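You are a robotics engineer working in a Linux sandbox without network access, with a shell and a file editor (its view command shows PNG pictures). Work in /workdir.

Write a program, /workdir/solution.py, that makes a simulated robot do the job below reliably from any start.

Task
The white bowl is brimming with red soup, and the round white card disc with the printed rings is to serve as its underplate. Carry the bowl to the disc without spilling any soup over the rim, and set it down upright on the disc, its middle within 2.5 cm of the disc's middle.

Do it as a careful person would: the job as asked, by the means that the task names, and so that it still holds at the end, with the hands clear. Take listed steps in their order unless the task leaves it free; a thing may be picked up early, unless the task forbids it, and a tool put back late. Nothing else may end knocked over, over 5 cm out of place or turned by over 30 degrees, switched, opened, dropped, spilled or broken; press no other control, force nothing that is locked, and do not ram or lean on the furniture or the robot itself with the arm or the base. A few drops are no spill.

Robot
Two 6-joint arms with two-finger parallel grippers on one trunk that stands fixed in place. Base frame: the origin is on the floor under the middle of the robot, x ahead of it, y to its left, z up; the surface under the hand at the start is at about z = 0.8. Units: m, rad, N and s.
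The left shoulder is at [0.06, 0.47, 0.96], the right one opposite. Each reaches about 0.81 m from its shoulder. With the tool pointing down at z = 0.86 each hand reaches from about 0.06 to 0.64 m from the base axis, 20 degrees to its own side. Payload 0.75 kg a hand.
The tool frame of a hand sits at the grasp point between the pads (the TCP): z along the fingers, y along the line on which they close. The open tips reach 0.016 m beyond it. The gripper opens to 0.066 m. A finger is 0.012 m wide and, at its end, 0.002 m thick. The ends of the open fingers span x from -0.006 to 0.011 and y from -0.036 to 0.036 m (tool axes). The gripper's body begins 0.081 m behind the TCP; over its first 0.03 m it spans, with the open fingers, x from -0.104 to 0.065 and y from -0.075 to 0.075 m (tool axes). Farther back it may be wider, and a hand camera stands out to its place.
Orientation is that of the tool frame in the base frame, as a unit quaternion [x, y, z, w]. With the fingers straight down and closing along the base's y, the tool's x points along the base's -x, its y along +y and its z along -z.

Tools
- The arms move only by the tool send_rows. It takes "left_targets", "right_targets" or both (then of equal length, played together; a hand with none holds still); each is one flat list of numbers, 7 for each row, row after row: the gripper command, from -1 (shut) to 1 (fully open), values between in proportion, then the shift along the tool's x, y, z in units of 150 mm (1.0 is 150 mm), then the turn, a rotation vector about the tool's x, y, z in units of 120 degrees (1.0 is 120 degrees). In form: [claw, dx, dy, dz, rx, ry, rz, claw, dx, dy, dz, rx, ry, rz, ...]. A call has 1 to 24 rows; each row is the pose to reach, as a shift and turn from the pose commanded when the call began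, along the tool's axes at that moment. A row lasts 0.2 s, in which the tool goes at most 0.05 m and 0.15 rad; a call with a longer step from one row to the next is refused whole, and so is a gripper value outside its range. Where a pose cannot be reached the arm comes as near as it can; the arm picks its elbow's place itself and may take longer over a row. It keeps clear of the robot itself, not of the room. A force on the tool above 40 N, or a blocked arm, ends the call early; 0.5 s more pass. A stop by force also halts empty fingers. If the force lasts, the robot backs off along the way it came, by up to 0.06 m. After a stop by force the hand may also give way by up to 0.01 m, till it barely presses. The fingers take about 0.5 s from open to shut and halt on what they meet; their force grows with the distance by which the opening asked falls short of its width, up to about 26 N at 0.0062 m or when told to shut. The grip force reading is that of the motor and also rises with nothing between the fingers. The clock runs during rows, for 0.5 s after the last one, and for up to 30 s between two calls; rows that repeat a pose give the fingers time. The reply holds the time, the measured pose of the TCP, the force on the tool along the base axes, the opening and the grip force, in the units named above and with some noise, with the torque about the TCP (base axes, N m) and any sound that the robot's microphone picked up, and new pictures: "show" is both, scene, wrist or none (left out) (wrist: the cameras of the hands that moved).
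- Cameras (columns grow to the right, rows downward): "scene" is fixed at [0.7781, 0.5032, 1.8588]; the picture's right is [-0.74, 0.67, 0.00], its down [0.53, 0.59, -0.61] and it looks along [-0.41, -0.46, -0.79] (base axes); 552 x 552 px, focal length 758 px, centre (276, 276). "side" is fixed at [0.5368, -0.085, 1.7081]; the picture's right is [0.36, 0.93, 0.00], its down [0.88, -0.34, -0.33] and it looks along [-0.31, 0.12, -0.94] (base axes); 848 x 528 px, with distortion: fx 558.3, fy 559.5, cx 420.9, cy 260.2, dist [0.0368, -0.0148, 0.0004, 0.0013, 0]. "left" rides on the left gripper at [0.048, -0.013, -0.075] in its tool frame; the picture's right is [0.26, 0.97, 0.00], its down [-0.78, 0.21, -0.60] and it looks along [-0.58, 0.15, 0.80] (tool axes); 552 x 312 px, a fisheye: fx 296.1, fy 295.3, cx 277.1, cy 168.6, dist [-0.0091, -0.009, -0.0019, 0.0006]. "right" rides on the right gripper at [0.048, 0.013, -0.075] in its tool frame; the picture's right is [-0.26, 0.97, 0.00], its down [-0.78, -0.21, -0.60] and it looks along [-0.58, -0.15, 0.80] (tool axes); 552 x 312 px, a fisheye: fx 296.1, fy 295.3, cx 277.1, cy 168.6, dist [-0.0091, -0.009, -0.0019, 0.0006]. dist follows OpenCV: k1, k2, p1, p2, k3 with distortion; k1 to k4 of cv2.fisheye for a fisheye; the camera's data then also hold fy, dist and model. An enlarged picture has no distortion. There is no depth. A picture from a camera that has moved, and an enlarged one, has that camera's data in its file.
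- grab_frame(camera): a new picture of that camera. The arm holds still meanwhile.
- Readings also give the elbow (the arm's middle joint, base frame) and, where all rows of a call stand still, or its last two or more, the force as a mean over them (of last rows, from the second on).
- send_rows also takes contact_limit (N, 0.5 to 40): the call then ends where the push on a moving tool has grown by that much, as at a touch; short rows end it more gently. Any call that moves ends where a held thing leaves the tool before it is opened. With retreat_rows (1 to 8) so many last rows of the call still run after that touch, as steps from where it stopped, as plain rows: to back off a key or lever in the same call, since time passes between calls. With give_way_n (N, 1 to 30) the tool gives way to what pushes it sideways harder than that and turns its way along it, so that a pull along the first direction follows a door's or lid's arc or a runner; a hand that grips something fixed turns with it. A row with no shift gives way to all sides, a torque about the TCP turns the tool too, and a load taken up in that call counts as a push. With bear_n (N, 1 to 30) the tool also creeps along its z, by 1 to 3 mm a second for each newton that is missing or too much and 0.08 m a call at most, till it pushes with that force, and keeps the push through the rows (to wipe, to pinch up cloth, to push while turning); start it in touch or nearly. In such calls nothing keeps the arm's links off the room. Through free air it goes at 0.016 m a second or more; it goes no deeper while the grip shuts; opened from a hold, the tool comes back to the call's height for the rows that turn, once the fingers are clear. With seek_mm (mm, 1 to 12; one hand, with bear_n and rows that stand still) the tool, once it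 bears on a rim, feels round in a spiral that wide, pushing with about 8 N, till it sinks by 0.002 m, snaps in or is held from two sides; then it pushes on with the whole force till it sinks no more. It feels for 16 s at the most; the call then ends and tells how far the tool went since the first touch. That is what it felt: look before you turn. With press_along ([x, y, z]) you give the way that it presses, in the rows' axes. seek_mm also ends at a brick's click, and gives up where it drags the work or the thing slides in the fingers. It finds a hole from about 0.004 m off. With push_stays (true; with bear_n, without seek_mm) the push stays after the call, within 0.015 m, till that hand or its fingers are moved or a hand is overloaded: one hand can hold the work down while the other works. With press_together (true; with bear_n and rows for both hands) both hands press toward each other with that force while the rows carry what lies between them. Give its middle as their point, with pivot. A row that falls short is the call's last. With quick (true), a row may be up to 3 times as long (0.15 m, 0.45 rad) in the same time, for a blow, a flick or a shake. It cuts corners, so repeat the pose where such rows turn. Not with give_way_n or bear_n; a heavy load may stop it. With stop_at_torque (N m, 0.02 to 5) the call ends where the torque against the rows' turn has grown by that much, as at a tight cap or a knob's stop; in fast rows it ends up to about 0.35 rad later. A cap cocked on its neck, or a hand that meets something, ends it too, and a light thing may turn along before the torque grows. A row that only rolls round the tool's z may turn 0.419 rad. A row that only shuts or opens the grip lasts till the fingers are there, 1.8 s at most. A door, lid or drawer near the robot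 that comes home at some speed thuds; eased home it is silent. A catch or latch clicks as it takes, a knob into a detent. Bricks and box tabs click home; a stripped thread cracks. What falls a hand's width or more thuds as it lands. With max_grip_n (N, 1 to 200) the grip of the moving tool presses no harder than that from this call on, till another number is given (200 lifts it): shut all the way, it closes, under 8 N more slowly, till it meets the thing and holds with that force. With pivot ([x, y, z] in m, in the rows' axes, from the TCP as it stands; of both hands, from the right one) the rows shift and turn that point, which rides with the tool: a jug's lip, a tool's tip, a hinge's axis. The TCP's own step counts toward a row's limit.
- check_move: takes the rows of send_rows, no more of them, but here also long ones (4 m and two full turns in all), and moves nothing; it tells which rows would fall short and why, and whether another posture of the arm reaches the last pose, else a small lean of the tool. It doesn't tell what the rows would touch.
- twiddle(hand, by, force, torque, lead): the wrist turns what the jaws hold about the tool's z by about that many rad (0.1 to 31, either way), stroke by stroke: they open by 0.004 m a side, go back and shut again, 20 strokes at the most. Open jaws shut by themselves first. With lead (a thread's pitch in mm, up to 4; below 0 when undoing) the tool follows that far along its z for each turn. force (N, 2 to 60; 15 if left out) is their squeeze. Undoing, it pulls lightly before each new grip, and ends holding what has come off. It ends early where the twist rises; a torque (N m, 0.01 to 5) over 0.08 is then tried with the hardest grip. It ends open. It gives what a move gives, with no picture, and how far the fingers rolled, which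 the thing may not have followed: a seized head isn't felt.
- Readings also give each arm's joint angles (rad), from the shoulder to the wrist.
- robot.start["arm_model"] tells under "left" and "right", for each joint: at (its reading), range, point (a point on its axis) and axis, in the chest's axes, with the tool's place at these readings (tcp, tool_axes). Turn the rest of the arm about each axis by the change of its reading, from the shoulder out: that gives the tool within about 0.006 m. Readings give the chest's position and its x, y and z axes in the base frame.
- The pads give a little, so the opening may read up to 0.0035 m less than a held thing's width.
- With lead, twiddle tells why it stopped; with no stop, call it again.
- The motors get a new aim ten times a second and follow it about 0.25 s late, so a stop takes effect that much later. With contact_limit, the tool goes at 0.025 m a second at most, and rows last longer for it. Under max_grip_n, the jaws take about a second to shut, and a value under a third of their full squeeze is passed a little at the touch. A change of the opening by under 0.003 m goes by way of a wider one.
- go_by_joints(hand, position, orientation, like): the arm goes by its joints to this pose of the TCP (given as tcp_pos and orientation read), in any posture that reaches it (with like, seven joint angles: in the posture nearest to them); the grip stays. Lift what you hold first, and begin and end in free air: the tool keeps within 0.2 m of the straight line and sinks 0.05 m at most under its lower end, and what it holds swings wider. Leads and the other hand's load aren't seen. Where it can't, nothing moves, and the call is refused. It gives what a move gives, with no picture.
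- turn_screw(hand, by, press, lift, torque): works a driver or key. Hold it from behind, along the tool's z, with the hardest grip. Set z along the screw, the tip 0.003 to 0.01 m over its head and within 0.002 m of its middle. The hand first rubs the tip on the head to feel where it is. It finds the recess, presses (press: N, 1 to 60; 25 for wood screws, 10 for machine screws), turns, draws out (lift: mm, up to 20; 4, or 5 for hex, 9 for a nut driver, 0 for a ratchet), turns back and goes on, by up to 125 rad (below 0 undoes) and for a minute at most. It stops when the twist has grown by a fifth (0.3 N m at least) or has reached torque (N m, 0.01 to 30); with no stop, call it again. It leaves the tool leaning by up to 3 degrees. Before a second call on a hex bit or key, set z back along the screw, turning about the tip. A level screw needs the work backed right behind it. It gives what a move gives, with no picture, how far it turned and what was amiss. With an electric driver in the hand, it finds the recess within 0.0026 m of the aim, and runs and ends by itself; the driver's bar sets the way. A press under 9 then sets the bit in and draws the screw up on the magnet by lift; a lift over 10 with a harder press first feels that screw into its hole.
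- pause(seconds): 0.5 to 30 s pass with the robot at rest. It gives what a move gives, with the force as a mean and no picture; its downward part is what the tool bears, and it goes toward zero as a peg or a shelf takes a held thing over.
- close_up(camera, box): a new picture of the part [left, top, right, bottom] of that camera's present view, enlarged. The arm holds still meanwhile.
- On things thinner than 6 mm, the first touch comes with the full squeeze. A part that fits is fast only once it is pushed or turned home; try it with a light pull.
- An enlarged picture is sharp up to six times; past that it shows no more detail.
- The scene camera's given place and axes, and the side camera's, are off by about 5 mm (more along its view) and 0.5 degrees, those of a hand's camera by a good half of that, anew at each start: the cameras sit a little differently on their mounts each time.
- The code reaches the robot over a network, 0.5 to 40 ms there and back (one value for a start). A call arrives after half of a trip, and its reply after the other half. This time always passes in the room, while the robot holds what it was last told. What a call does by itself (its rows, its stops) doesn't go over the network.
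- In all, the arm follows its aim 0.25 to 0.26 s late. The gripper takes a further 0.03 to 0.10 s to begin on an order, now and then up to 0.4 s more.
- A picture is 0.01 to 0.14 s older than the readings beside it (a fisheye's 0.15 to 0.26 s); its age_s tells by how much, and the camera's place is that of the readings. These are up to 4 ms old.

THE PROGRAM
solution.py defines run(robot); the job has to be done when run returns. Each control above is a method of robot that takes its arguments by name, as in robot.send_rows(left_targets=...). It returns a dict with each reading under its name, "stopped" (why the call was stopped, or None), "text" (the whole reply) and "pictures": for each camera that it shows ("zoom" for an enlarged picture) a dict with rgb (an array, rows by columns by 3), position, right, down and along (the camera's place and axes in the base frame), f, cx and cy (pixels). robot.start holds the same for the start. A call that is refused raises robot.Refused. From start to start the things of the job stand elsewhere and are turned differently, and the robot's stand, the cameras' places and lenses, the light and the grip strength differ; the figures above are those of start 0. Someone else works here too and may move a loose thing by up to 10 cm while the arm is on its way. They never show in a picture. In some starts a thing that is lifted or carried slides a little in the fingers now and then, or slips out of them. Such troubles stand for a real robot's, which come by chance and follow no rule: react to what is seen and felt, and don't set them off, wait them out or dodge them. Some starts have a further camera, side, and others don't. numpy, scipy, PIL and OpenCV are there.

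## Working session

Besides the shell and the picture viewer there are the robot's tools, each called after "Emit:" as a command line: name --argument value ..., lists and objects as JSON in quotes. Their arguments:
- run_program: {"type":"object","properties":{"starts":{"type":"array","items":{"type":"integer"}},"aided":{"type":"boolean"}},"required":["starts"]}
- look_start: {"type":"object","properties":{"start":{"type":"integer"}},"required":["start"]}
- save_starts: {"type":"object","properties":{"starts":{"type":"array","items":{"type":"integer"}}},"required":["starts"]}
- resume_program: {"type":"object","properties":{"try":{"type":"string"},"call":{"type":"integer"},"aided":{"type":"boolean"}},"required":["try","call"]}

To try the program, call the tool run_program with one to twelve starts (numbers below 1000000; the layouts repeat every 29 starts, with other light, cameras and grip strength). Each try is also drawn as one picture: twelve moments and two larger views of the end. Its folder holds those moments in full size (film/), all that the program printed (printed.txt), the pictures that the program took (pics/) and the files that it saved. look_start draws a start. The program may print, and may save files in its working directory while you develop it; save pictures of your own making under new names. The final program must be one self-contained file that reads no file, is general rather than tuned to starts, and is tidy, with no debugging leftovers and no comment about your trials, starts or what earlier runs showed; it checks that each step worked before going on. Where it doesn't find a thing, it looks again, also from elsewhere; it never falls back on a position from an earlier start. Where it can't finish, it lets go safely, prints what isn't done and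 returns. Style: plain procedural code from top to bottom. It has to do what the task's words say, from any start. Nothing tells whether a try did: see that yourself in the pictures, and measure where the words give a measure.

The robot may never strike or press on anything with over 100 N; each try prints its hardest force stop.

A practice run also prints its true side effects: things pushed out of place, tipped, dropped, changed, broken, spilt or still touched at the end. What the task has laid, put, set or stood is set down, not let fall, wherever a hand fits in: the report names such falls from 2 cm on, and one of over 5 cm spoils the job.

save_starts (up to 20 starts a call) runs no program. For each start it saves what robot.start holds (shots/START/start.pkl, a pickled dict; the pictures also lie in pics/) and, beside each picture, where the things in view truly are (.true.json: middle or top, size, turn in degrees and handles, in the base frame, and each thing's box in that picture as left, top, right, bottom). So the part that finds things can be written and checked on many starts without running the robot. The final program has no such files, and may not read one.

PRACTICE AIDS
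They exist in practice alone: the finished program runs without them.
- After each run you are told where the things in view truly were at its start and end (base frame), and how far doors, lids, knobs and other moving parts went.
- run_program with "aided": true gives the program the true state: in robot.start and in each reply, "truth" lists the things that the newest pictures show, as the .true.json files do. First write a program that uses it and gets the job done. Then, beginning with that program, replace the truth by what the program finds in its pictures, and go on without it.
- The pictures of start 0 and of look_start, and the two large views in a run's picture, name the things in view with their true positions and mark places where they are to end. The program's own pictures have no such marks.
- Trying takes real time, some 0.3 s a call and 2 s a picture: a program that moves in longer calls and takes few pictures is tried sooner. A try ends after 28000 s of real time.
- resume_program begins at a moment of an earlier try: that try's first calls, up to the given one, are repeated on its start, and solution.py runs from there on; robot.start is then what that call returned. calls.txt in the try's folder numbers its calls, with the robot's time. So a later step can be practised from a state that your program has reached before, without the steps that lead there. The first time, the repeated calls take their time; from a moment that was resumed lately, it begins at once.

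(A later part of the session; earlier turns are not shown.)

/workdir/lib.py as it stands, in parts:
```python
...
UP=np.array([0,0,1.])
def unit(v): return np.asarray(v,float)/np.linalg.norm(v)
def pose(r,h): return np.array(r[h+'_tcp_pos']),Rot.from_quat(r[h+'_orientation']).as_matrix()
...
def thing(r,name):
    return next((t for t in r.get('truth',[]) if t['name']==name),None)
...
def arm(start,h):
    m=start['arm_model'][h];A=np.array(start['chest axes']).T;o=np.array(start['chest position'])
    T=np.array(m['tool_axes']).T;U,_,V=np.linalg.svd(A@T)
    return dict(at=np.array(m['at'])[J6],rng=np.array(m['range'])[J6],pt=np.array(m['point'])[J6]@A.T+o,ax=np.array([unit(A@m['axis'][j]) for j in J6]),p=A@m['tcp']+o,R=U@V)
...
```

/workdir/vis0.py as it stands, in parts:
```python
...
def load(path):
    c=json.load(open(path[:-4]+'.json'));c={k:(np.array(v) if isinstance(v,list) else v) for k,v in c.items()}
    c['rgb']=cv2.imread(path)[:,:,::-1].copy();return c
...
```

```bash
cd /workdir; cat runs/005_start2/printed.txt | sed 's/read-ik.*lag/lag/' | awk 'NR<72 || NR>126' | cut -c1-130; grep -E '^(at|pause)' runs/005_start2/printed.txt
```

```text
fk (array([0.3714, 0.2771, 1.029 ]), array([[-1.    ,  0.0014, -0.0098],
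       [ 0.0014,  1.    ,  0.0067],
       [ 0.0098,  0.0067, -0.9999]])) (array([0.3714, 0.2767, 1.0293]), array([[-1.   ,  0.002, -0.008],
       [ 0.002,  1.   ,  0.006],
       [ 0.008,  0.006, -1.   ]]))
at     q [ 45.04  10.46 102.04  -0.06  52.14  89.88] lag [-0.04  0.47  0.64  0.13 -0.76  0.05]
j0 +4  q [ 48.98  10.55 102.07  -0.26  51.94  90.18] lag [ 0.02  0.38  0.61  0.32 -0.56 -0.25]
j0 -1  q [ 48.35  10.57 102.15  -0.33  51.9   90.22] lag [-0.35  0.36  0.53  0.4  -0.52 -0.29]
j0 -1  q [ 47.21  10.61 102.23  -0.32  51.86  90.17] lag [-0.21  0.32  0.45  0.39 -0.47 -0.24]
j0 -1  q [ 46.38  10.62 102.28  -0.36  51.86  90.13] lag [-0.38  0.31  0.41  0.42 -0.48 -0.2 ]
j0 -1  q [ 45.11  10.66 102.39   0.05  51.63  89.89] lag [-0.11  0.27  0.29  0.02 -0.25  0.04]
j0 -4  q [ 41.2   10.68 102.51   0.11  51.42  89.89] lag [-0.2   0.25  0.18 -0.05 -0.03  0.04]
j0 +1  q [ 41.92  10.76 102.47   0.01  51.53  90.25] lag [ 0.08  0.17  0.21  0.05 -0.15 -0.32]
j0 +1  q [ 42.92  10.71 102.55  -0.02  51.56  90.23] lag [ 0.08  0.22  0.13  0.08 -0.17 -0.3 ]
j0 +1  q [ 43.82  10.71 102.61  -0.07  51.39  90.02] lag [ 0.18  0.22  0.07  0.14 -0.01 -0.09]
j0 +1  q [ 44.88  10.75 102.57  -0.02  51.58  89.91] lag [ 0.13  0.18  0.11  0.09 -0.2   0.02]
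j1 +4  q [ 45.06  14.33 102.64  -0.11  51.56  90.38] lag [-0.06  0.6   0.05  0.17 -0.18 -0.45]
j1 -1  q [ 45.1   14.28 102.74  -0.36  51.42  90.3 ] lag [-0.1  -0.35 -0.06  0.42 -0.04 -0.37]
j1 -1  q [ 45.08  14.28 102.71  -0.22  51.49  90.2 ] lag [-0.08 -1.35 -0.03  0.28 -0.11 -0.27]
j1 -1  q [ 45.12  13.46 102.63  -0.3   51.61  90.33] lag [-0.12 -1.53  0.05  0.37 -0.23 -0.4 ]
j1 -1  q [ 45.09  12.52 102.59  -0.26  51.62  90.31] lag [-0.09 -1.59  0.09  0.32 -0.23 -0.38]
j1 -4  q [ 45.11   8.44 102.63  -0.58  51.68  90.56] lag [-0.11 -1.51  0.05  0.65 -0.3  -0.63]
j1 +1  q [ 45.09   8.43 102.72  -0.45  51.39  90.36] lag [-0.09 -0.5  -0.04  0.51 -0.01 -0.43]
j1 +1  q [ 45.05   8.38 102.82  -0.32  51.4   90.37] lag [-0.05  0.55 -0.13  0.38 -0.01 -0.44]
j1 +1  q [ 45.05   9.27 102.84  -0.3   51.36  90.32] lag [-0.05  0.66 -0.16  0.36  0.03 -0.39]
j1 +1  q [ 45.1   10.23 102.8   -0.42  51.27  90.39] lag [-0.1   0.69 -0.12  0.49  0.11 -0.46]
j2 +4  q [ 45.01  10.25 106.61  -0.19  51.25  90.26] lag [-0.01  0.68  0.07  0.25  0.14 -0.33]
j2 -1  q [ 45.05  10.42 106.19  -0.29  51.36  90.47] lag [-0.05  0.51 -0.51  0.35  0.02 -0.54]
j2 -1  q [ 45.1   10.46 104.86  -0.18  51.56  90.24] lag [-0.1   0.47 -0.18  0.24 -0.18 -0.31]
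j2 -1  q [ 45.07  10.52 104.01  -0.12  51.62  90.22] lag [-0.07  0.41 -0.33  0.18 -0.24 -0.29]
j2 -1  q [ 45.04  10.53 103.07  -0.26  51.62  90.31] lag [-0.04  0.4  -0.39  0.33 -0.24 -0.38]
j2 -4  q [45.11 10.59 99.68 -0.08 51.26 90.14] lag [-0.11  0.34 -1.    0.14  0.12 -0.21]
j2 +1  q [45.17 10.55 99.73 -0.32 51.06 90.32] lag [-0.17  0.38 -0.05  0.38  0.33 -0.39]
j2 +1  q [ 45.12  10.58 100.49  -0.27  51.41  90.31] lag [-0.12  0.35  0.2   0.33 -0.03 -0.38]
j2 +1  q [ 45.07  10.54 101.69  -0.28  51.23  90.22] lag [-0.07  0.39 -0.01  0.34  0.15 -0.29]
j2 +1  q [ 45.07  10.6  102.59  -0.2   51.3   90.25] lag [-0.07  0.33  0.09  0.26  0.09 -0.32]
j3 +4  q [ 45.09  10.58 102.61   3.84  51.6   90.2 ] lag [-0.09  0.35  0.07  0.22 -0.22 -0.27]
j3 -1  q [ 45.11  10.6  102.92   2.95  51.08  90.14] lag [-0.11  0.33 -0.24  0.12  0.31 -0.21]
j3 -1  q [ 44.99  10.64 102.89   2.09  51.14  89.95] lag [ 0.01  0.29 -0.21 -0.03  0.24 -0.02]
j3 -1  q [ 45.04  10.63 102.92   1.18  51.16  90.  ] lag [-0.04  0.3  -0.24 -0.12  0.22 -0.07]
j3 -1  q [ 45.01  10.63 102.96   0.36  51.08  89.88] lag [-0.    0.3  -0.28 -0.3   0.31  0.05]
j3 -4  q [ 44.97  10.62 102.91  -3.92  51.59  89.95] lag [ 0.03  0.31 -0.23 -0.02 -0.21 -0.02]
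j3 +1  q [ 44.99  10.66 102.93  -3.52  51.48  90.39] lag [ 0.01  0.27 -0.24  0.58 -0.1  -0.46]
j3 +1  q [ 44.99  10.73 102.77  -2.18  51.64  89.89] lag [ 0.01  0.2  -0.09  0.24 -0.25  0.04]
j3 +1  q [ 44.99  10.65 102.98  -1.38  51.31  90.01] lag [ 0.01  0.28 -0.29  0.44  0.07 -0.08]
j3 +1  q [ 45.01  10.73 102.88  -0.45  51.43  90.26] lag [-0.01  0.2  -0.2   0.51 -0.04 -0.33]
j4 +4  q [ 45.04  10.7  102.91  -0.01  55.17  89.79] lag [-0.04  0.23 -0.23  0.08  0.21  0.14]
j4 -1  q [ 45.05  10.71 102.9    0.    54.82  89.9 ] lag [-0.05  0.22 -0.22  0.06 -0.43  0.03]
j4 -1  q [ 45.07  10.73 102.88  -0.09  53.78  89.9 ] lag [-0.07  0.2  -0.2   0.15 -0.4   0.03]
j4 -1  q [ 44.95  10.7  102.93  -0.02  52.52  89.68] lag [ 0.05  0.23 -0.25  0.08 -0.14  0.25]
j4 -1  q [ 45.02  10.7  102.93  -0.25  51.71  89.92] lag [-0.02  0.23 -0.25  0.31 -0.32  0.01]
j4 -4  q [ 45.04  10.74 102.91  -0.43  47.38  90.16] lag [-0.04  0.19 -0.23  0.49 -0.   -0.23]
j4 +1  q [ 44.95  10.7  103.     0.01  47.82  89.82] lag [ 0.05  0.23 -0.32  0.06  0.56  0.11]
j4 +1  q [ 44.97  10.75 102.91  -0.09  48.96  89.81] lag [ 0.03  0.18 -0.23  0.15  0.42  0.12]
j4 +1  q [ 45.02  10.79 102.87  -0.22  50.05  90.  ] lag [-0.02  0.14 -0.19  0.28  0.33 -0.07]
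j4 +1  q [ 44.98  10.81 102.84  -0.1   51.1   89.84] lag [ 0.02  0.12 -0.16  0.16  0.28  0.09]
j5 +4  q [ 44.97  10.76 102.96  -0.26  51.31  93.8 ] lag [ 0.03  0.17 -0.27  0.32  0.07  0.13]
j5 -1  q [ 44.96  10.83 102.86  -0.24  51.46  93.37] lag [ 0.04  0.1  -0.18  0.3  -0.07 -0.44]
j5 -1  q [ 45.01  10.77 102.96  -0.37  51.33  92.51] lag [-0.01  0.16 -0.28  0.43  0.06 -0.58]
j5 -1  q [ 45.01  10.78 102.95  -0.18  51.33  91.27] lag [-0.01  0.15 -0.26  0.24  0.05 -0.34]
j5 -1  q [ 45.09  10.77 102.94  -0.38  51.37  90.58] lag [-0.09  0.16 -0.25  0.45  0.01 -0.65]
j5 -4  q [ 45.04  10.8  102.92  -0.13  51.31  86.19] lag [-0.04  0.13 -0.24  0.19  0.07 -0.26]
j5 +1  q [ 45.    10.8  102.91  -0.1   51.37  86.85] lag [ 0.    0.13 -0.22  0.17  0.01  0.07]
j5 +1  q [ 45.03  10.77 102.99  -0.07  51.26  87.75] lag [-0.03  0.16 -0.31  0.13  0.12  0.18]
j5 +1  q [ 45.02  10.79 102.95  -0.09  51.33  88.74] lag [-0.02  0.14 -0.26  0.16  0.05  0.19]
j5 +1  q [ 45.11  10.85 102.85  -0.49  51.44  90.13] lag [-0.1   0.08 -0.16  0.56 -0.06 -0.2 ]
pause  q [ 45.12  10.9  102.8   -0.5   51.44  90.14] lag [-0.12  0.03 -0.12  0.56 -0.06 -0.21]
pause  q [ 45.13  10.88 102.88  -0.45  51.28  90.14] lag [-0.13  0.05 -0.19  0.51  0.1  -0.21]
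at     q [45.2  51.04 34.24 -0.33 79.64 90.03] lag [-0.21  0.1   0.55  0.39 -0.57 -0.07]
j0 +4  q [48.87 50.93 34.71 -0.22 79.29 90.17] lag [ 0.12  0.21  0.08  0.27 -0.22 -0.22]
j0 -1  q [48.26 51.28 34.07 -0.19 79.8  89.92] lag [-0.26 -0.14  0.72  0.24 -0.73  0.03]
j5 +1  q [45.03 51.77 34.93  0.01 79.36 87.63] lag [-0.03 -0.63 -0.15  0.04 -0.29  0.33]
j5 +1  q [45.02 52.11 34.2  -0.04 79.65 88.4 ] lag [-0.03 -0.97  0.59  0.09 -0.58  0.56]
j5 +1  q [45.   51.97 34.49  0.07 79.47 89.6 ] lag [ 0.   -0.83  0.3  -0.02 -0.4   0.35]
pause  q [45.   51.89 34.55  0.01 79.35 89.62] lag [-0.01 -0.75  0.24  0.04 -0.28  0.34]
pause  q [44.98 51.93 34.31  0.04 79.43 89.74] lag [ 0.02 -0.79  0.48  0.01 -0.36  0.21]
at     q [ 45.04  10.46 102.04  -0.06  52.14  89.88] read-ik [-0.1  0.  -0.1 -0.1  0.1 -0.1] lag [-0.04  0.47  0.64  0.13 -0.76  0.05]
pause  q [ 45.12  10.9  102.8   -0.5   51.44  90.14] read-ik [-0.  -0.  -0.   0.1 -0.2 -0. ] lag [-0.12  0.03 -0.12  0.56 -0.06 -0.21]
pause  q [ 45.13  10.88 102.88  -0.45  51.28  90.14] read-ik [-0.   0.  -0.1  0.   0.1 -0. ] lag [-0.13  0.05 -0.19  0.51  0.1  -0.21]
at     q [45.2  51.04 34.24 -0.33 79.64 90.03] read-ik [ 0.  -0.   0.1  0.  -0.1 -0. ] lag [-0.21  0.1   0.55  0.39 -0.57 -0.07]
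pause  q [45.   51.89 34.55  0.01 79.35 89.62] read-ik [-0.   0.1 -0.2 -0.   0.1  0.1] lag [-0.01 -0.75  0.24  0.04 -0.28  0.34]
pause  q [44.98 51.93 34.31  0.04 79.43 89.74] read-ik [-0.1  0.1 -0.1  0.1  0.1 -0. ] lag [ 0.02 -0.79  0.48  0.01 -0.36  0.21]
```

```bash
cd /workdir; cat > vis.py <<'E'
from scipy.optimize import least_squares
from scipy.ndimage import gaussian_filter1d
RIM_OUT=.0600; RIM_IN=.0572; WALL_SLOPE=.30; SOUP_DEPTH=.0052; BOWL_HEIGHT=.051; TABLE=.8
def project(c,P):
    d=P-c['position'];x,y,z=d@c['right'],d@c['down'],d@c['along']
    m=c.get('model')
    if m=='fisheye':
        r=np.hypot(x,y)+1e-12;t=np.minimum(np.arctan2(r,z),1.4);k=c['dist'];t2=t*t
        s=t*(1+t2*(k[0]+t2*(k[1]+t2*(k[2]+t2*k[3]))))/r;u,v=x*s,y*s
    else:
        z=np.maximum(z,1e-3);u,v=x/z,y/z
        if m:
            k1,k2,p1,p2,k3=c['dist'];r2=np.minimum(u*u+v*v,1.5);s=1+r2*(k1+r2*(k2+r2*k3))
            u,v=u*s+2*p1*u*v+p2*(r2+2*u*u),v*s+p1*(r2+2*v*v)+2*p2*u*v
    return np.stack([c['cx']+c['f']*u,c['cy']+c.get('fy',c['f'])*v],-1)
def sample(c,P):
    uv=np.clip(project(c,P)-.5,-9,9999).astype(np.float32)
    return cv2.remap(c['rgb'].astype(np.float32),uv[...,0],uv[...,1],cv2.INTER_LINEAR,borderValue=0)
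def spokes(n,count):
    e1=unit(np.cross([0,1.,0],n));az=np.arange(count)*2*np.pi/count
    return np.outer(np.cos(az),e1)+np.outer(np.sin(az),np.cross(n,e1))
def rim_edges(c,cen,n,reach):
    dirs=spokes(n,120);step=1e-4
    o=c['position']-cen;height=o@n;outward=(dirs@o-RIM_IN)/height
    band=np.maximum(0,SOUP_DEPTH*(WALL_SLOPE-outward))
    rr=np.arange(-.006-reach,.018+reach,step)
    P=cen+dirs[:,None]*((RIM_IN-band)[:,None]+rr)[...,None]
    im=sample(c,P);px=np.linalg.norm(np.diff(project(c,P[:,[0,-1]]),axis=1),axis=2)[:,0]/len(rr)
    rise=gaussian_filter1d(im[...,1]+im[...,2],3,axis=1,order=1)
    fall=-gaussian_filter1d(im[...,2],3,axis=1,order=1)
    inner=[];outer=[]
    for i in range(len(dirs)):
        g=int(np.clip(2/max(px[i],1e-3),8,20))
        inside,beyond=np.roll(im[i],g,0)+1,np.roll(im[i],-g,0)+1
        red=(inside[:,0]>60)&(inside[:,1]<.68*inside[:,0])&(inside[:,2]<.62*inside[:,0])
        white=(beyond[:,2]>70)&(beyond[:,2]/beyond[:,0]>inside[:,2]/inside[:,0]+.22)&(beyond[:,2]>.66*beyond[:,0])
        s=rise[i]*(red&white&(np.abs(rr)<reach+.6*band[i]));k=np.argmax(s)
        if s[k]<=0 or rise[i,k]<max(rise[i,k-1],rise[i,k+1]): continue
        inner.append(P[i,k])
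        if outward[i]>.2: continue
        ok=(rr>rr[k]+.0018)&(np.abs(rr-band[i]-(RIM_OUT-RIM_IN))<reach)&(inside[:,2]>70)&(inside[:,2]>.66*inside[:,0])&(beyond[:,0]>55)&(beyond[:,2]/beyond[:,0]<inside[:,2]/inside[:,0]-.1)
        s=fall[i]*ok;j=np.argmax(s)
        if s[j]>0 and fall[i,j]>=max(fall[i,j-1],fall[i,j+1]): outer.append(P[i,j])
    return [np.reshape(x,(-1,3))-c['position'] for x in(inner,outer)]
def fit_bowl(c,cen,n,up,depth,loose=(.02,.1,.1,.001),reaches=(.010,.004,.002)):
    """loose: prior spread of centre, normal, soup tilt, depth"""
    cen0,n0,tilt0,depth0=cen,n,up-n,depth
    x=np.zeros(8);sig=np.repeat(loose,[3,2,2,1]);E=spokes(n,4)[:2];o=c['position']
    def un(x):
        v=x*sig;nn=unit(n0+v[3:5]@E);return cen0+v[:3],nn,unit(nn+tilt0+v[5:7]@E),depth0+v[7]
    def radius(d,ce,nn,at,normal):
        Q=o-ce+d*(((at-o)@normal)/(d@normal))[:,None];h=Q@nn
        return np.linalg.norm(Q-np.outer(h,nn),axis=1),h
    def miss(x):
        ce,nn,uu,dd=un(x)
        r,h=radius(inner,ce,nn,ce-dd*nn,uu)
        return np.r_[np.maximum(r-RIM_IN-WALL_SLOPE*h,radius(inner,ce,nn,ce,nn)[0]-RIM_IN),radius(outer,ce,nn,ce,nn)[0]-RIM_OUT]
    for reach in reaches:
        inner,outer=rim_edges(c,*un(x)[:2],reach)
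        if len(inner)<15: return None
        noise=max(reach/10,.0003)
        def res(x):
            e=miss(x)/noise
            return np.r_[.5*np.sign(e)*np.sqrt(np.log1p(e*e)),x]
        x=least_squares(res,x,max_nfev=25).x
    cen,n,up,depth=un(x);e=miss(x);good=np.abs(e)<.0006
    return dict(centre=cen,normal=n,up=up,depth=depth,inner=int(good[:len(inner)].sum()),outer=int(good[len(inner):].sum()),found=(len(inner),len(outer)),rms=np.sqrt(np.mean(e[good]**2)),pts=(inner+o,outer+o),e=e)
E
cat > t1.py <<'E'
exec(open('lib.py').read());exec(open('vis.py').read())
import time
log=pickle.load(open('runs/004_start2/log.pkl','rb'))
cen=np.array([.386,.08,.851]);n=UP;up=UP;depth=SOUP_DEPTH
for tag,r,cmd in log:
    c=r['pictures']['left'];t=time.time()
    held=tag.startswith('lift') or tag=='shut'
    f=fit_bowl(c,cen,n,up if held else n,depth,loose=(.005,.03,.1,1e-5) if held else (.02,.1,.002,.002))
    cen,n,up,depth=f['centre'],f['normal'],f['up'],f['depth']
    p,R=pose(r,'left');b=thing(r,'bead bowl')
    print(tag,f['inner'],f['outer'],f['found'],'rms %.2f'%(f['rms']*1e3),'cen',np.round(cen*1e3,1),'n',np.round(np.degrees(n[:2]),1),'tilt',np.round(np.degrees((n-up)[:2]),1),'d %.2f'%(depth*1e3),'in tool',np.round(R.T@(cen-p)*1e3,1),np.round(np.degrees((R.T@n)[:2]),1),b['tilt'],'%.2f'%(time.time()-t))
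E
python3 t1.py
cat > t2.py <<'E'
exec(open('lib.py').read());exec(open('vis.py').read())
T={'left':[],'right':[]};M={'left':[],'right':[]}
for s in range(40):
    d=pickle.load(open(f'shots/{s}/start.pkl','rb'))
    for h in T:
        c=d['pictures'][h];a=arm(d,h);R=a['R'];p,R2=pose(d,h)
        M[h].append(np.r_[R.T@(c['position']-p),R.T@c['right'],R.T@c['down'],R.T@c['along'],c['f'],c['cx'],c['cy']])
for h in T: print(h,np.mean(M[h],0),np.std(M[h],0))
for h in T:
    st=np.array([pickle.load(open(f'shots/{s}/start.pkl','rb'))['pictures'][h]['rgb'].max(2)<75 for s in range(40)]).mean(0)
    cv2.imwrite(f'v/f_{h}.png',cv2.resize((st*255).astype(np.uint8),None,fx=2,fy=2))
cv2.imwrite('v/a.png',np.vstack([cv2.imread(f'v/f_{h}.png') for h in T]))
E
python3 t2.py
```

```text
hi 79 69 (82, 76) rms 0.27 cen [385.2  79.7 845.5] n [2.1 2.9] tilt [ 0.1 -0.1] d 5.91 in tool [  0.9 -28.3 115.4] [ -3.5 -14. ] 0 0.09
hi 76 65 (81, 77) rms 0.27 cen [384.3  82.1 846.4] n [2.3 2.7] tilt [ 0.1 -0. ] d 5.86 in tool [ -1.2 -26.8 108.5] [ -3.3 -14.3] 0 0.08
mid 72 55 (73, 61) rms 0.24 cen [388.3  84.  844.9] n [2.2 2. ] tilt [ 0.1 -0.1] d 5.70 in tool [ -4.6 -42.9  53.4] [ -2.8 -14.7] 0 0.06
mid 71 50 (71, 60) rms 0.22 cen [388.9  84.5 847. ] n [1.8 1.6] tilt [ 0.  -0.1] d 5.68 in tool [ -3.9 -44.4  50.4] [ -2.7 -14.8] 0 0.06
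low 54 45 (54, 48) rms 0.22 cen [390.6  85.9 846.6] n [1.7 1.7] tilt [ 0.  -0.1] d 4.83 in tool [ -6.4 -52.3  12.8] [ -2.5 -14.6] 0 0.05
half 40 32 (40, 34) rms 0.21 cen [389.2  85.7 848. ] n [0.7 1.8] tilt [-0. -0.] d 4.77 in tool [ -5.7 -52.   10.9] [ -1.7 -14.1] 0 0.05
shut 39 32 (47, 35) rms 0.26 cen [391.1  87.5 847.7] n [1.8 2.9] tilt [-2.3  0.7] d 4.77 in tool [ -6.  -52.5  10.4] [ -3.3 -13.9] 0 0.07
shut 40 34 (41, 34) rms 0.19 cen [389.5  87.6 848.5] n [1.8 2.6] tilt [-1.  0.] d 4.77 in tool [ -4.7 -51.7   9.1] [ -3.1 -14.1] 0 0.06
lift0 40 34 (41, 34) rms 0.19 cen [389.5  87.5 848.5] n [1.7 2.6] tilt [-1.   0.1] d 4.77 in tool [ -4.6 -51.7   9.2] [ -3.  -14.1] 0 0.06
lift1 40 34 (41, 34) rms 0.18 cen [389.8  87.1 848.2] n [1.8 2.4] tilt [-1.   0.1] d 4.77 in tool [ -4.6 -52.4   9.6] [ -2.9 -14.1] 0 0.06
lift2 40 35 (42, 35) rms 0.16 cen [389.8  86.8 847.6] n [1.4 1.9] tilt [-1.   0.2] d 4.77 in tool [ -4.7 -53.6  10.6] [ -2.3 -13.9] 0 0.06
lift3 43 35 (45, 35) rms 0.20 cen [388.9  86.  847.5] n [1.1 1.4] tilt [-0.9  0.1] d 4.77 in tool [ -3.7 -54.3  10.8] [ -1.9 -13.8] 0 0.07
lift4 45 34 (48, 34) rms 0.19 cen [387.9  86.8 847.7] n [1.2 1. ] tilt [-0.9 -0.1] d 4.78 in tool [ -3.6 -53.9  10.8] [ -1.7 -13.9] 1 0.05
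lift5 46 34 (47, 34) rms 0.19 cen [387.4  87.4 847.8] n [1.5 0.8] tilt [-0.5 -0.5] d 4.78 in tool [ -3.8 -53.9  11.1] [ -1.7 -13.8] 1 0.05
lift6 42 32 (46, 35) rms 0.27 cen [387.8  88.3 847.8] n [2.1 0.6] tilt [-1.  -0.9] d 4.78 in tool [ -4.8 -54.5  12.3] [ -2.1 -13.8] 2 0.07
lift7 40 29 (46, 34) rms 0.30 cen [387.3  88.  847.7] n [1.8 0.2] tilt [-1.1 -1.5] d 4.78 in tool [ -4.3 -54.1  13.2] [ -1.6 -13.9] 3 0.07
lift8 45 34 (45, 34) rms 0.19 cen [385.5  88.7 849.1] n [ 3.1 -1.2] tilt [ 1.1 -2.6] d 4.78 in tool [ -3.5 -54.3  12.7] [ -1.8 -15.4] 4 0.05
lift9 41 34 (42, 34) rms 0.18 cen [384.4  90.3 849.6] n [ 3.5 -1.7] tilt [ 1.5 -3.3] d 4.78 in tool [ -3.7 -54.   12.7] [ -1.8 -15.4] 5 0.05
left [  0.0482  -0.0126  -0.0743   0.2561   0.9666   0.0001  -0.7757   0.2056  -0.5966  -0.5767   0.1528   0.8025 296.1    277.1    168.6   ] [0.0006 0.0006 0.0002 0.0011 0.0003 0.0008 0.0005 0.0009 0.0007 0.0007 0.001  0.0005 0.     0.     0.    ]
right [  0.0482   0.0128  -0.0744  -0.2559   0.9667   0.0001  -0.7758  -0.2053  -0.5966  -0.5768  -0.1527   0.8025 296.1    277.1    168.6   ] [0.0002 0.0002 0.0002 0.001  0.0003 0.0009 0.0005 0.0009 0.0006 0.0006 0.001  0.0005 0.     0.     0.    ]
```

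View /workdir/v/a.png

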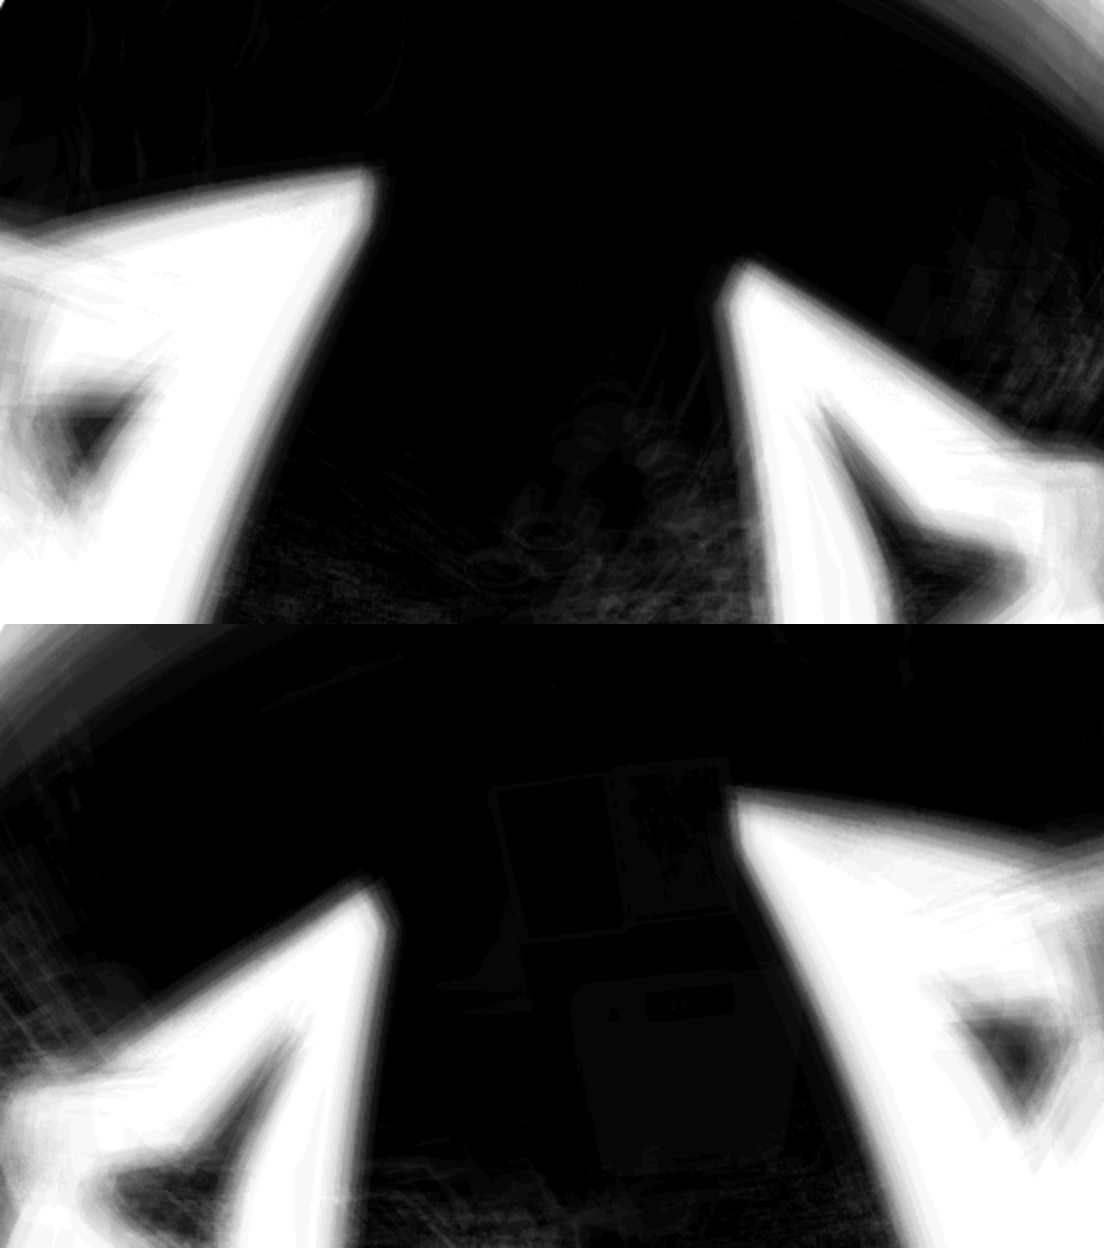

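```bash
cd /workdir; cat > t3.py <<'E'
exec(open('lib.py').read());exec(open('vis.py').read())
from vis0 import load
import matplotlib; matplotlib.use('Agg'); import matplotlib.pyplot as plt
E
python3 t3.py 2>&1 | tail -1
cat > t3.py <<'E'
exec(open('lib.py').read());exec(open('vis.py').read())
import json
def load(path):
    c=json.load(open(path[:-4]+'.json'));c={k:(np.array(v) if isinstance(v,list) else v) for k,v in c.items()}
    c['rgb']=cv2.imread(path)[:,:,::-1].copy();return c
def polar(c,cen,n):
    rr=np.arange(.048,.066,.00005);P=cen+spokes(n,720)[None]*rr[:,None,None]
    im=sample(c,P).astype(np.uint8)[:,:,::-1].copy()
    for r in(RIM_IN,RIM_OUT): im[int((r-.048)/.00005),::8]=(255,0,0)
    return im[::-1]
out=[]
for f in['runs/003_start2/pics/001_zoom.png','runs/003_start2/pics/003_zoom.png']+[f'runs/004_start2/pics/{k}_left.png' for k in('002','005','007','011')]:
    c=load(f);r=fit_bowl(c,np.array([.384,.083,.851]),UP,UP,.005,loose=(.02,.05,.002,.002),reaches=(.012,.01,.004,.002,.002))
    print(f,r['centre'],r['normal'],r['depth'],r['rms'],r['found']);out.append(polar(c,r['centre'],r['normal']))
cv2.imwrite('v/a.png',np.vstack([np.hstack(out[i:i+2]) for i in(0,2,4)]))
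E
python3 t3.py
```

```text
ModuleNotFoundError: No module named 'matplotlib'
runs/003_start2/pics/001_zoom.png [0.3895 0.075  0.8417] [ 0.002  -0.0015  1.    ] 0.005451665932147768 0.00021153400301718398 (116, 66)
runs/003_start2/pics/003_zoom.png [0.386  0.083  0.8526] [-0.0226 -0.0557  0.9982] 0.010420596508811143 0.0002578480957116185 (94, 63)
runs/004_start2/pics/002_left.png [0.3844 0.0792 0.8463] [0.0315 0.0359 0.9989] 0.00589696325999417 0.00026599439595770106 (80, 77)
runs/004_start2/pics/005_left.png [0.3883 0.084  0.8449] [0.0379 0.0351 0.9987] 0.005690469942812093 0.00023208493546572788 (72, 60)
runs/004_start2/pics/007_left.png [0.3898 0.0858 0.8466] [0.0219 0.027  0.9994] 0.004831308644410165 0.0002050502869435298 (52, 47)
runs/004_start2/pics/011_left.png [0.3872 0.0845 0.8479] [-0.0007  0.0234  0.9997] 0.005489765744231722 0.0001547901547285029 (39, 33)
```

View /workdir/v/a.png

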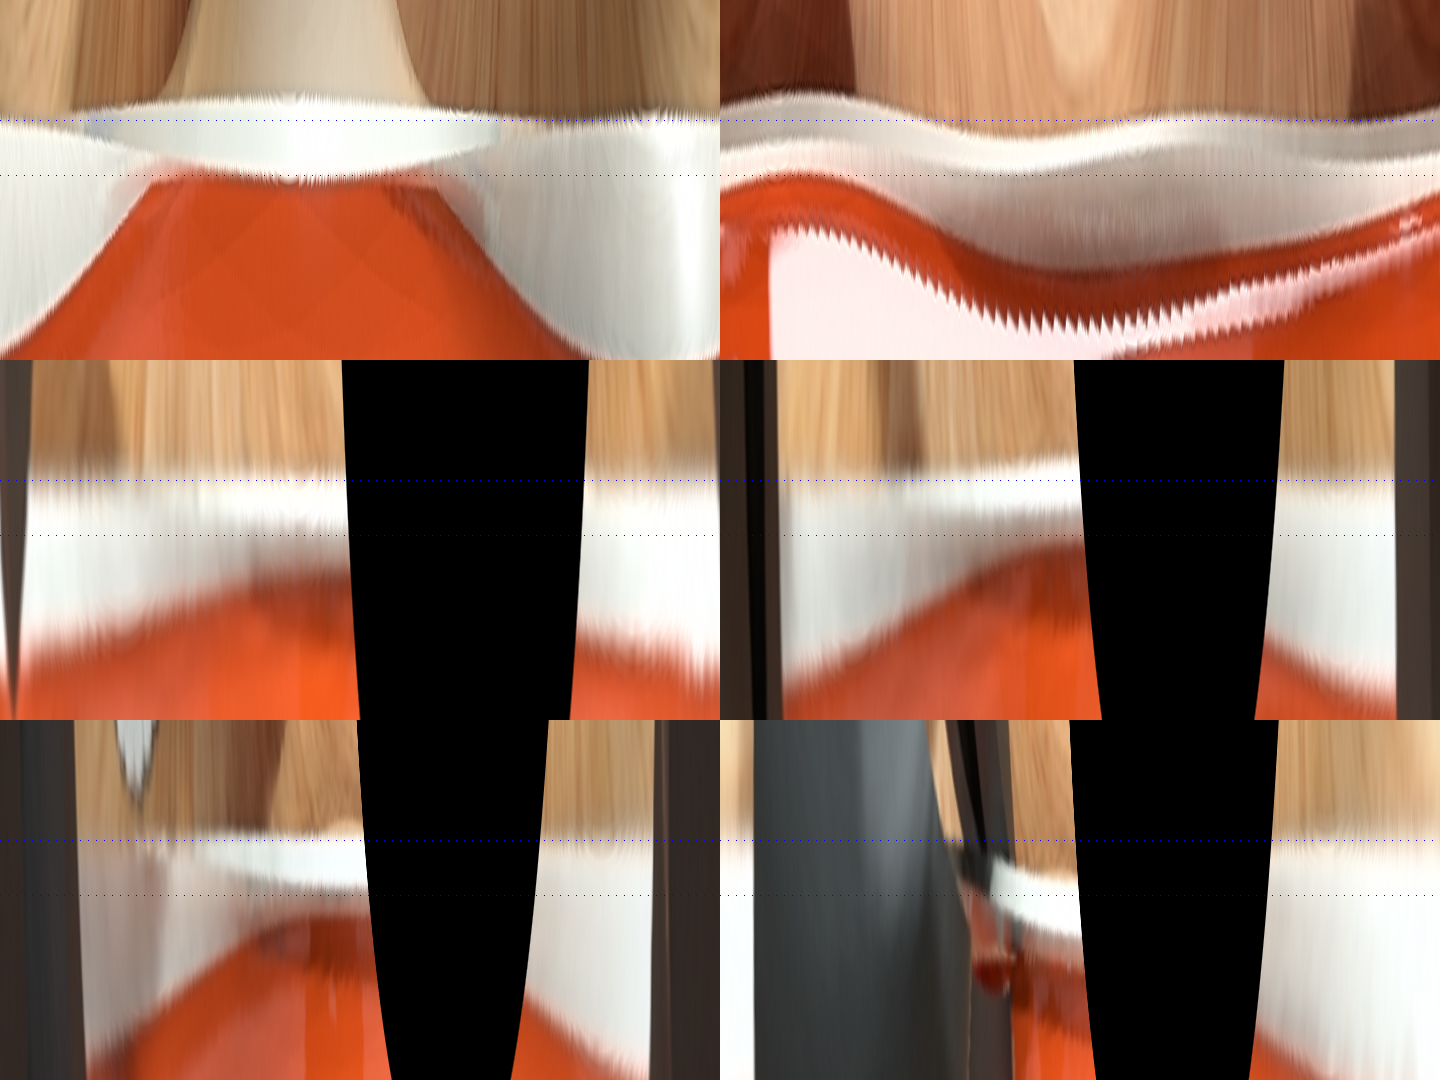

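```bash
cd /workdir; python3 - <<'E'
s=open('vis.py').read()
s=s.replace("RIM_OUT=.0600; RIM_IN=.0572; WALL_SLOPE=.30;","RIM_OUT=.0600; RIM_IN=.0580; RIM_DROP=.0007; WALL_SLOPE=.45;")
s=s.replace("(beyond[:,2]>70)&(beyond[:,2]/beyond[:,0]>inside[:,2]/inside[:,0]+.22)&(beyond[:,2]>.66*beyond[:,0])","(beyond[:,2]>60)&(beyond[:,2]/beyond[:,0]>inside[:,2]/inside[:,0]+.22)&(beyond[:,2]>.55*beyond[:,0])")
s=s.replace("radius(outer,ce,nn,ce,nn)[0]-RIM_OUT","radius(outer,ce,nn,ce-RIM_DROP*nn,nn)[0]-RIM_OUT")
s=s.replace("ok=(rr>rr[k]+.0018)","ok=(rr>rr[k]+.0012)")
open('vis.py','w').write(s)
E
cat > cal.py <<'E'
exec(open('lib.py').read());exec(open('vis.py').read())
import json
def load(path):
    c=json.load(open(path[:-4]+'.json'));c={k:(np.array(v) if isinstance(v,list) else v) for k,v in c.items()}
    c['rgb']=cv2.imread(path)[:,:,::-1].copy();return c
def calibrate(items,fix=None):
    D=[]
    for c,cen in items:
        r=fit_bowl(c,cen,UP,UP,SOUP_DEPTH,loose=(.02,.05,.0002,.0003),reaches=(.012,.008,.004,.002,.002))
        if r and r['outer']>20: D.append((c,r))
    def res(x,split=False):
        RI,DROP,K,H,b1,b2=x[:6];out=[]
        for i,(c,r) in enumerate(D):
            v=x[6+5*i:11+5*i];ce=r['centre']+v[:3]*1e-3;nn=unit(r['normal']+np.r_[v[3:],0]*.01);o=c['position']
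            px=np.linalg.norm(o-ce)/c['f']*1e3
            def radius(P,h0):
                d=P-o;Q=o-ce+d*(((ce-h0*1e-3*nn-o)@nn)/(d@nn))[:,None];h=Q@nn
                return np.linalg.norm(Q-np.outer(h,nn),axis=1)*1e3
            a,b=r['pts']
            out.append(np.r_[np.maximum(radius(a,H)-RI+K*H,radius(a,0)-RI)-b1*px,radius(b,DROP)-60-b2*px])
        return out if split else np.r_[np.concatenate(out),x[4:6]*3]
    s=least_squares(res,np.r_[58,.7,.45,5.2,0,0,np.zeros(5*len(D))],loss='cauchy',f_scale=.15,max_nfev=40)
    print('RI DROP K H bias',s.x[:6])
    for i,e in enumerate(res(s.x,True)):
        v=s.x[6+5*i:11+5*i];r=D[i][1];print(r['found'],'med %.3f'%np.median(np.abs(e)),r['centre']*1e3+v[:3],np.degrees(r['normal'][:2]+v[3:]*.01).round(1))
if __name__=='__main__':
    fs=['runs/003_start2/pics/001_zoom.png','runs/003_start2/pics/003_zoom.png']+[f'runs/004_start2/pics/{k}_left.png' for k in('002','004','005','006','007','008')]
    calibrate([(load(f),np.array([.384,.083,.851])) for f in fs])
E
python3 cal.py
```

```text
RI DROP K H bias [57.86    1.8032  0.4736  6.3145 -0.2057  0.0042]
(119, 69) med 0.070 [384.235   78.577  847.0984] [0. 0.]
(98, 72) med 0.027 [385.1325  82.4056 848.7359] [ 0.  -0.1]
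(81, 75) med 0.107 [384.2553  79.3585 848.3525] [1.9 2.1]
(83, 77) med 0.105 [383.3519  81.7861 848.9272] [1.9 2. ]
(72, 61) med 0.086 [387.2459  83.8107 847.0724] [1.9 1.7]
(71, 60) med 0.071 [387.9328  84.4742 849.1426] [1.6 1.5]
(56, 53) med 0.202 [390.2475  86.5773 848.4148] [1.3 2. ]
(46, 36) med 0.349 [390.2295  86.2706 850.1921] [1.4 1.8]
```

```bash
cd /workdir; cat > t4.py <<'E'
exec(open('cal.py').read().split("if __name__")[0])
RIM_IN=.05786;RIM_DROP=.0018;WALL_SLOPE=.47;SOUP_DEPTH=.0063
ims=[]
for k in('005','007','008','011'):
    c=load(f'runs/004_start2/pics/{k}_left.png')
    r=fit_bowl(c,np.array([.387,.085,.849]),UP,UP,SOUP_DEPTH,loose=(.02,.05,.0002,.00001),reaches=(.008,.004,.002,.002))
    a,b=r['pts'];P=np.vstack([a,b]);uv=project(c,P)-.5
    im=cv2.resize(c['rgb'][:260,:380,::-1],None,fx=2.5,fy=2.5,interpolation=cv2.INTER_CUBIC)
    for i,(q,e) in enumerate(zip(uv,r['e'])):
        q=(q+.5)*2.5-.5;cv2.circle(im,(int(round(q[0])),int(round(q[1]))),1,(255,0,0),-1)
        if i%2==0: cv2.putText(im,'%.1f'%(e*1e3),(int(q[0])+(8 if (i<len(a))==(q[0]<450) else -35),int(q[1])+4),0,.42,(0,0,0) if i>=len(a) else (255,255,0),1)
    ims.append(im)
cv2.imwrite('v/a.png',np.vstack([np.hstack(ims[:2]),np.hstack(ims[2:])]))
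E
python3 t4.py
```

```text
(no output)
```

View /workdir/v/a.png

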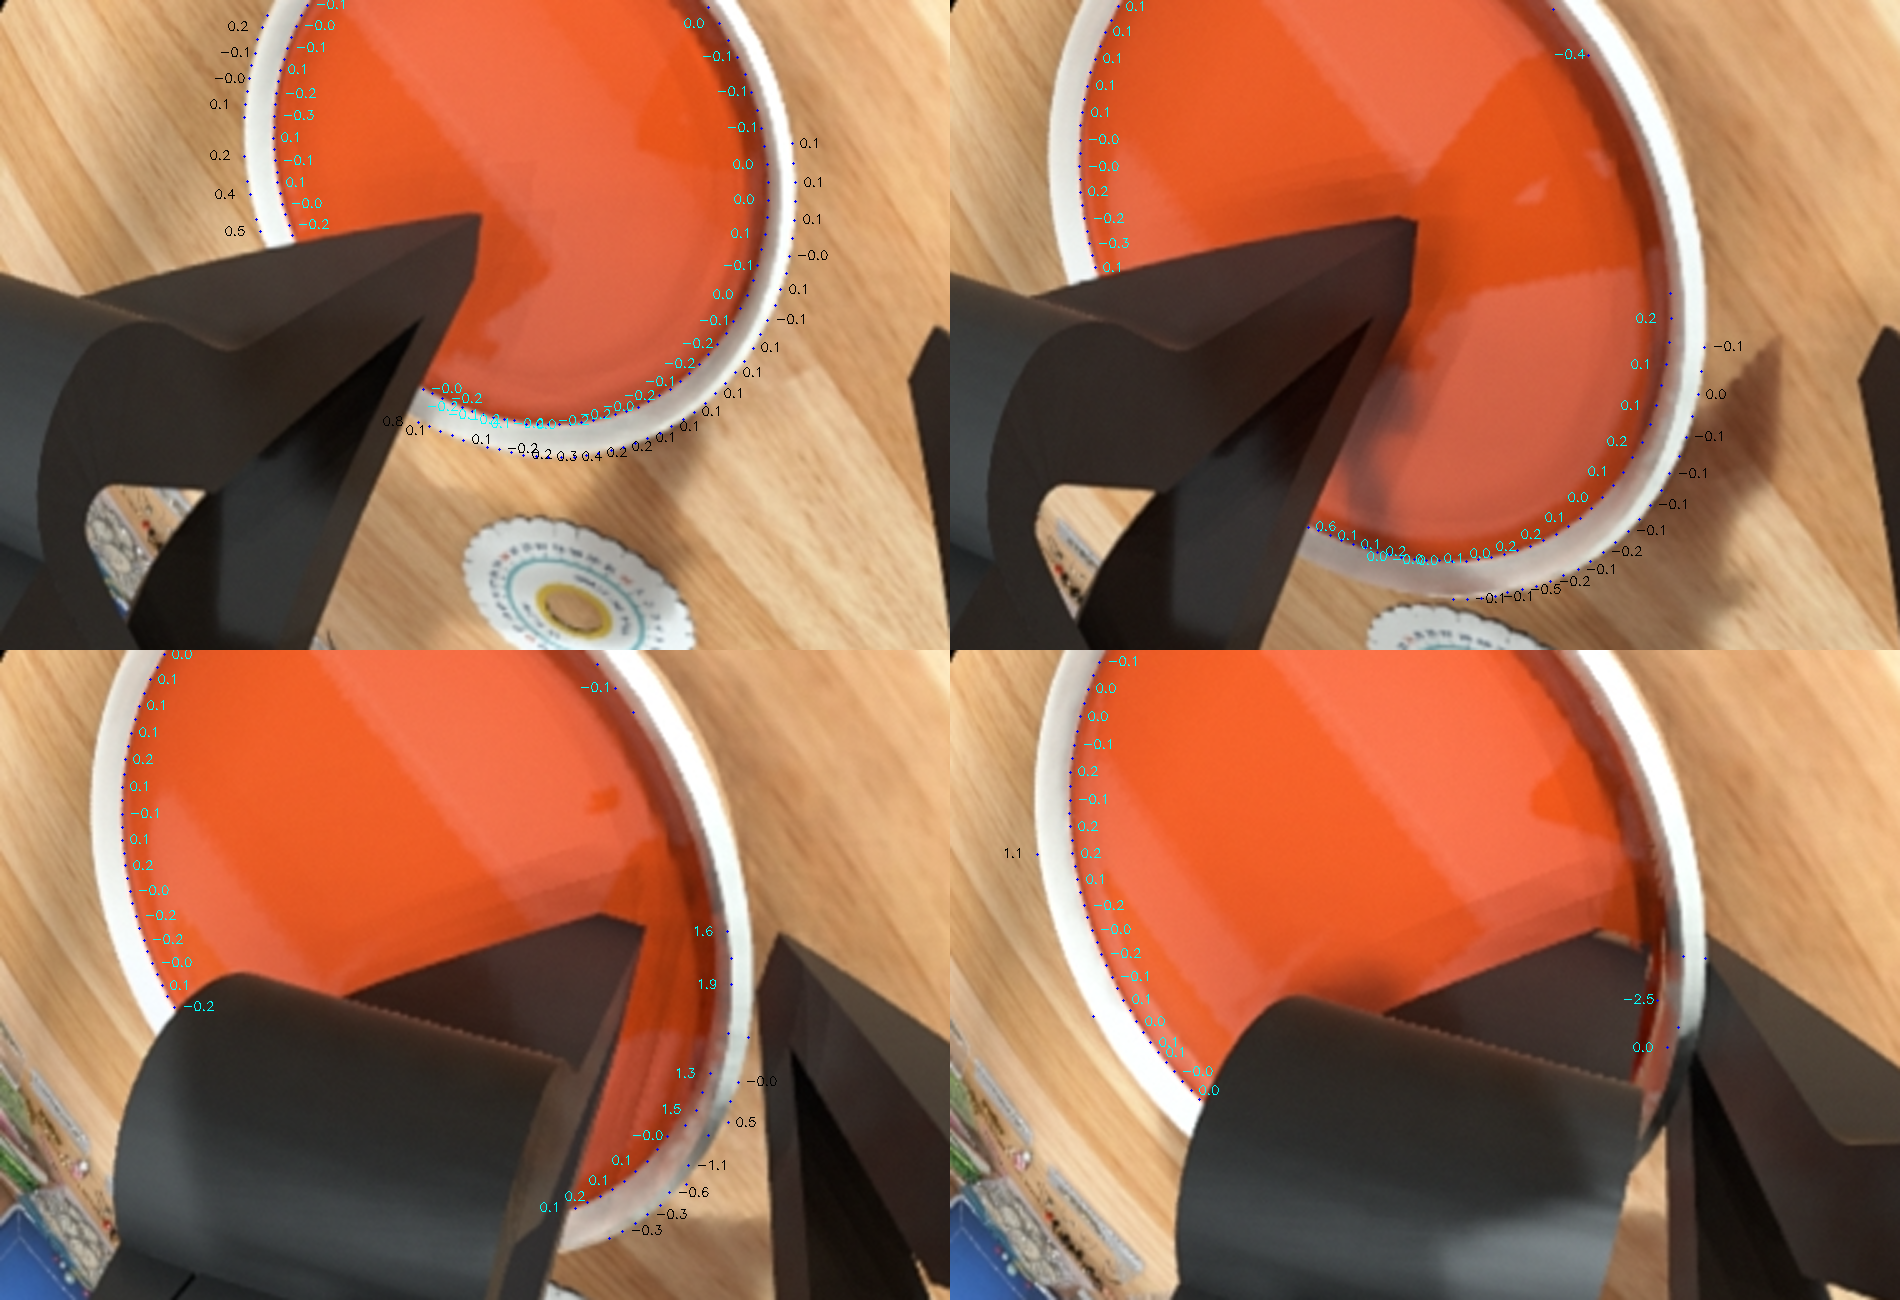

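```bash
cd /workdir; python3 - <<'E'
s=open('vis.py').read()
a=s.index('def rim_edges');b=s.index('def fit_bowl')
s=s[:a]+'''def rim_edges(c,cen,n,up,depth,reach):
    dirs=spokes(n,120);step=1e-4
    o=c['position']-cen;outward=(dirs@o-RIM_IN)/(o@n)
    band=np.maximum(depth+RIM_IN*(dirs@up),0)*(WALL_SLOPE-outward)
    r_in=RIM_IN-np.maximum(band,0);r_out=np.maximum(RIM_IN,RIM_OUT+RIM_DROP*outward)
    rr=np.arange(-reach-.003,reach+.003,step);found=[]
    for r,is_inner in((r_in,True),(r_out,False)):
        P=cen+dirs[:,None]*(r[:,None]+rr)[...,None]
        im=sample(c,P)+1
        px=np.linalg.norm(np.diff(project(c,P[:,[0,-1]]),axis=1),axis=2)[:,0]/len(rr)
        gap=np.clip(2/np.maximum(px,1e-3),6,22).astype(int)[:,None];k=np.arange(len(rr));row=np.arange(len(dirs))[:,None]
        a,b=im[row,np.maximum(k-gap,0)],im[row,np.minimum(k+gap,len(rr)-1)]
        pa,pb=a[...,2]/a[...,0],b[...,2]/b[...,0]
        if is_inner:
            slope=gaussian_filter1d(im[...,1]+im[...,2],3,axis=1,order=1)
            ok=(a[...,0]>60)&(a[...,1]<.68*a[...,0])&(pb>pa+.22)&(pb>.55)&(b[...,2]>60)&((band>.0015)|(band<0))[:,None]
        else:
            slope=-gaussian_filter1d(im[...,2],3,axis=1,order=1)
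            ok=(a[...,2]>70)&(pa>.66)&(b[...,0]>55)&(pb<pa-.1)&(b[...,1]>.45*b[...,0])
        ok&=(np.abs(rr)<reach)&(slope>=np.roll(slope,1,1))&(slope>=np.roll(slope,-1,1))
        best=np.argmax(slope*ok,1);keep=(slope*ok).max(1)>.3
        found.append(P[row[:,0],best][keep]-c['position'])
    return found
'''+s[b:]
s=s.replace("rim_edges(c,*un(x)[:2],reach)","rim_edges(c,*un(x),reach)")
s=s.replace("radius(outer,ce,nn,ce-RIM_DROP*nn,nn)[0]-RIM_OUT]","np.minimum(radius(outer,ce,nn,ce-RIM_DROP*nn,nn)[0]-RIM_OUT,radius(outer,ce,nn,ce,nn)[0]-RIM_IN)]")
s=s.replace("RIM_IN=.0580; RIM_DROP=.0007; WALL_SLOPE=.45; SOUP_DEPTH=.0052","RIM_IN=.0580; RIM_DROP=.0014; WALL_SLOPE=.47; SOUP_DEPTH=.0062")
open('vis.py','w').write(s)
s=open('cal.py').read()
s=s.replace("radius(b,DROP)-60-b2*px","np.minimum(radius(b,DROP)-60,radius(b,0)-RI)-b2*px")
open('cal.py','w').write(s)
E
python3 cal.py
```

```text
RI DROP K H bias [57.7219  1.1381  0.4979  5.5914 -0.3861 -0.0015]
(113, 120) med 0.066 [384.7605  78.2353 846.1964] [ 0.3 -0.1]
(105, 113) med 0.036 [385.1404  82.4134 848.0946] [-0.  -0.2]
(82, 77) med 0.116 [384.2057  79.324  847.6467] [1.8 2.1]
(82, 77) med 0.097 [383.3111  81.7823 848.2993] [1.9 2. ]
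(72, 68) med 0.094 [387.2348  83.7999 846.3628] [1.8 1.7]
(71, 68) med 0.085 [387.901   84.4734 848.4512] [1.6 1.5]
(55, 66) med 0.180 [389.1965  85.665  848.6062] [1.7 1.4]
(42, 55) med 0.147 [389.4644  85.4041 850.004 ] [1.6 1.4]
```

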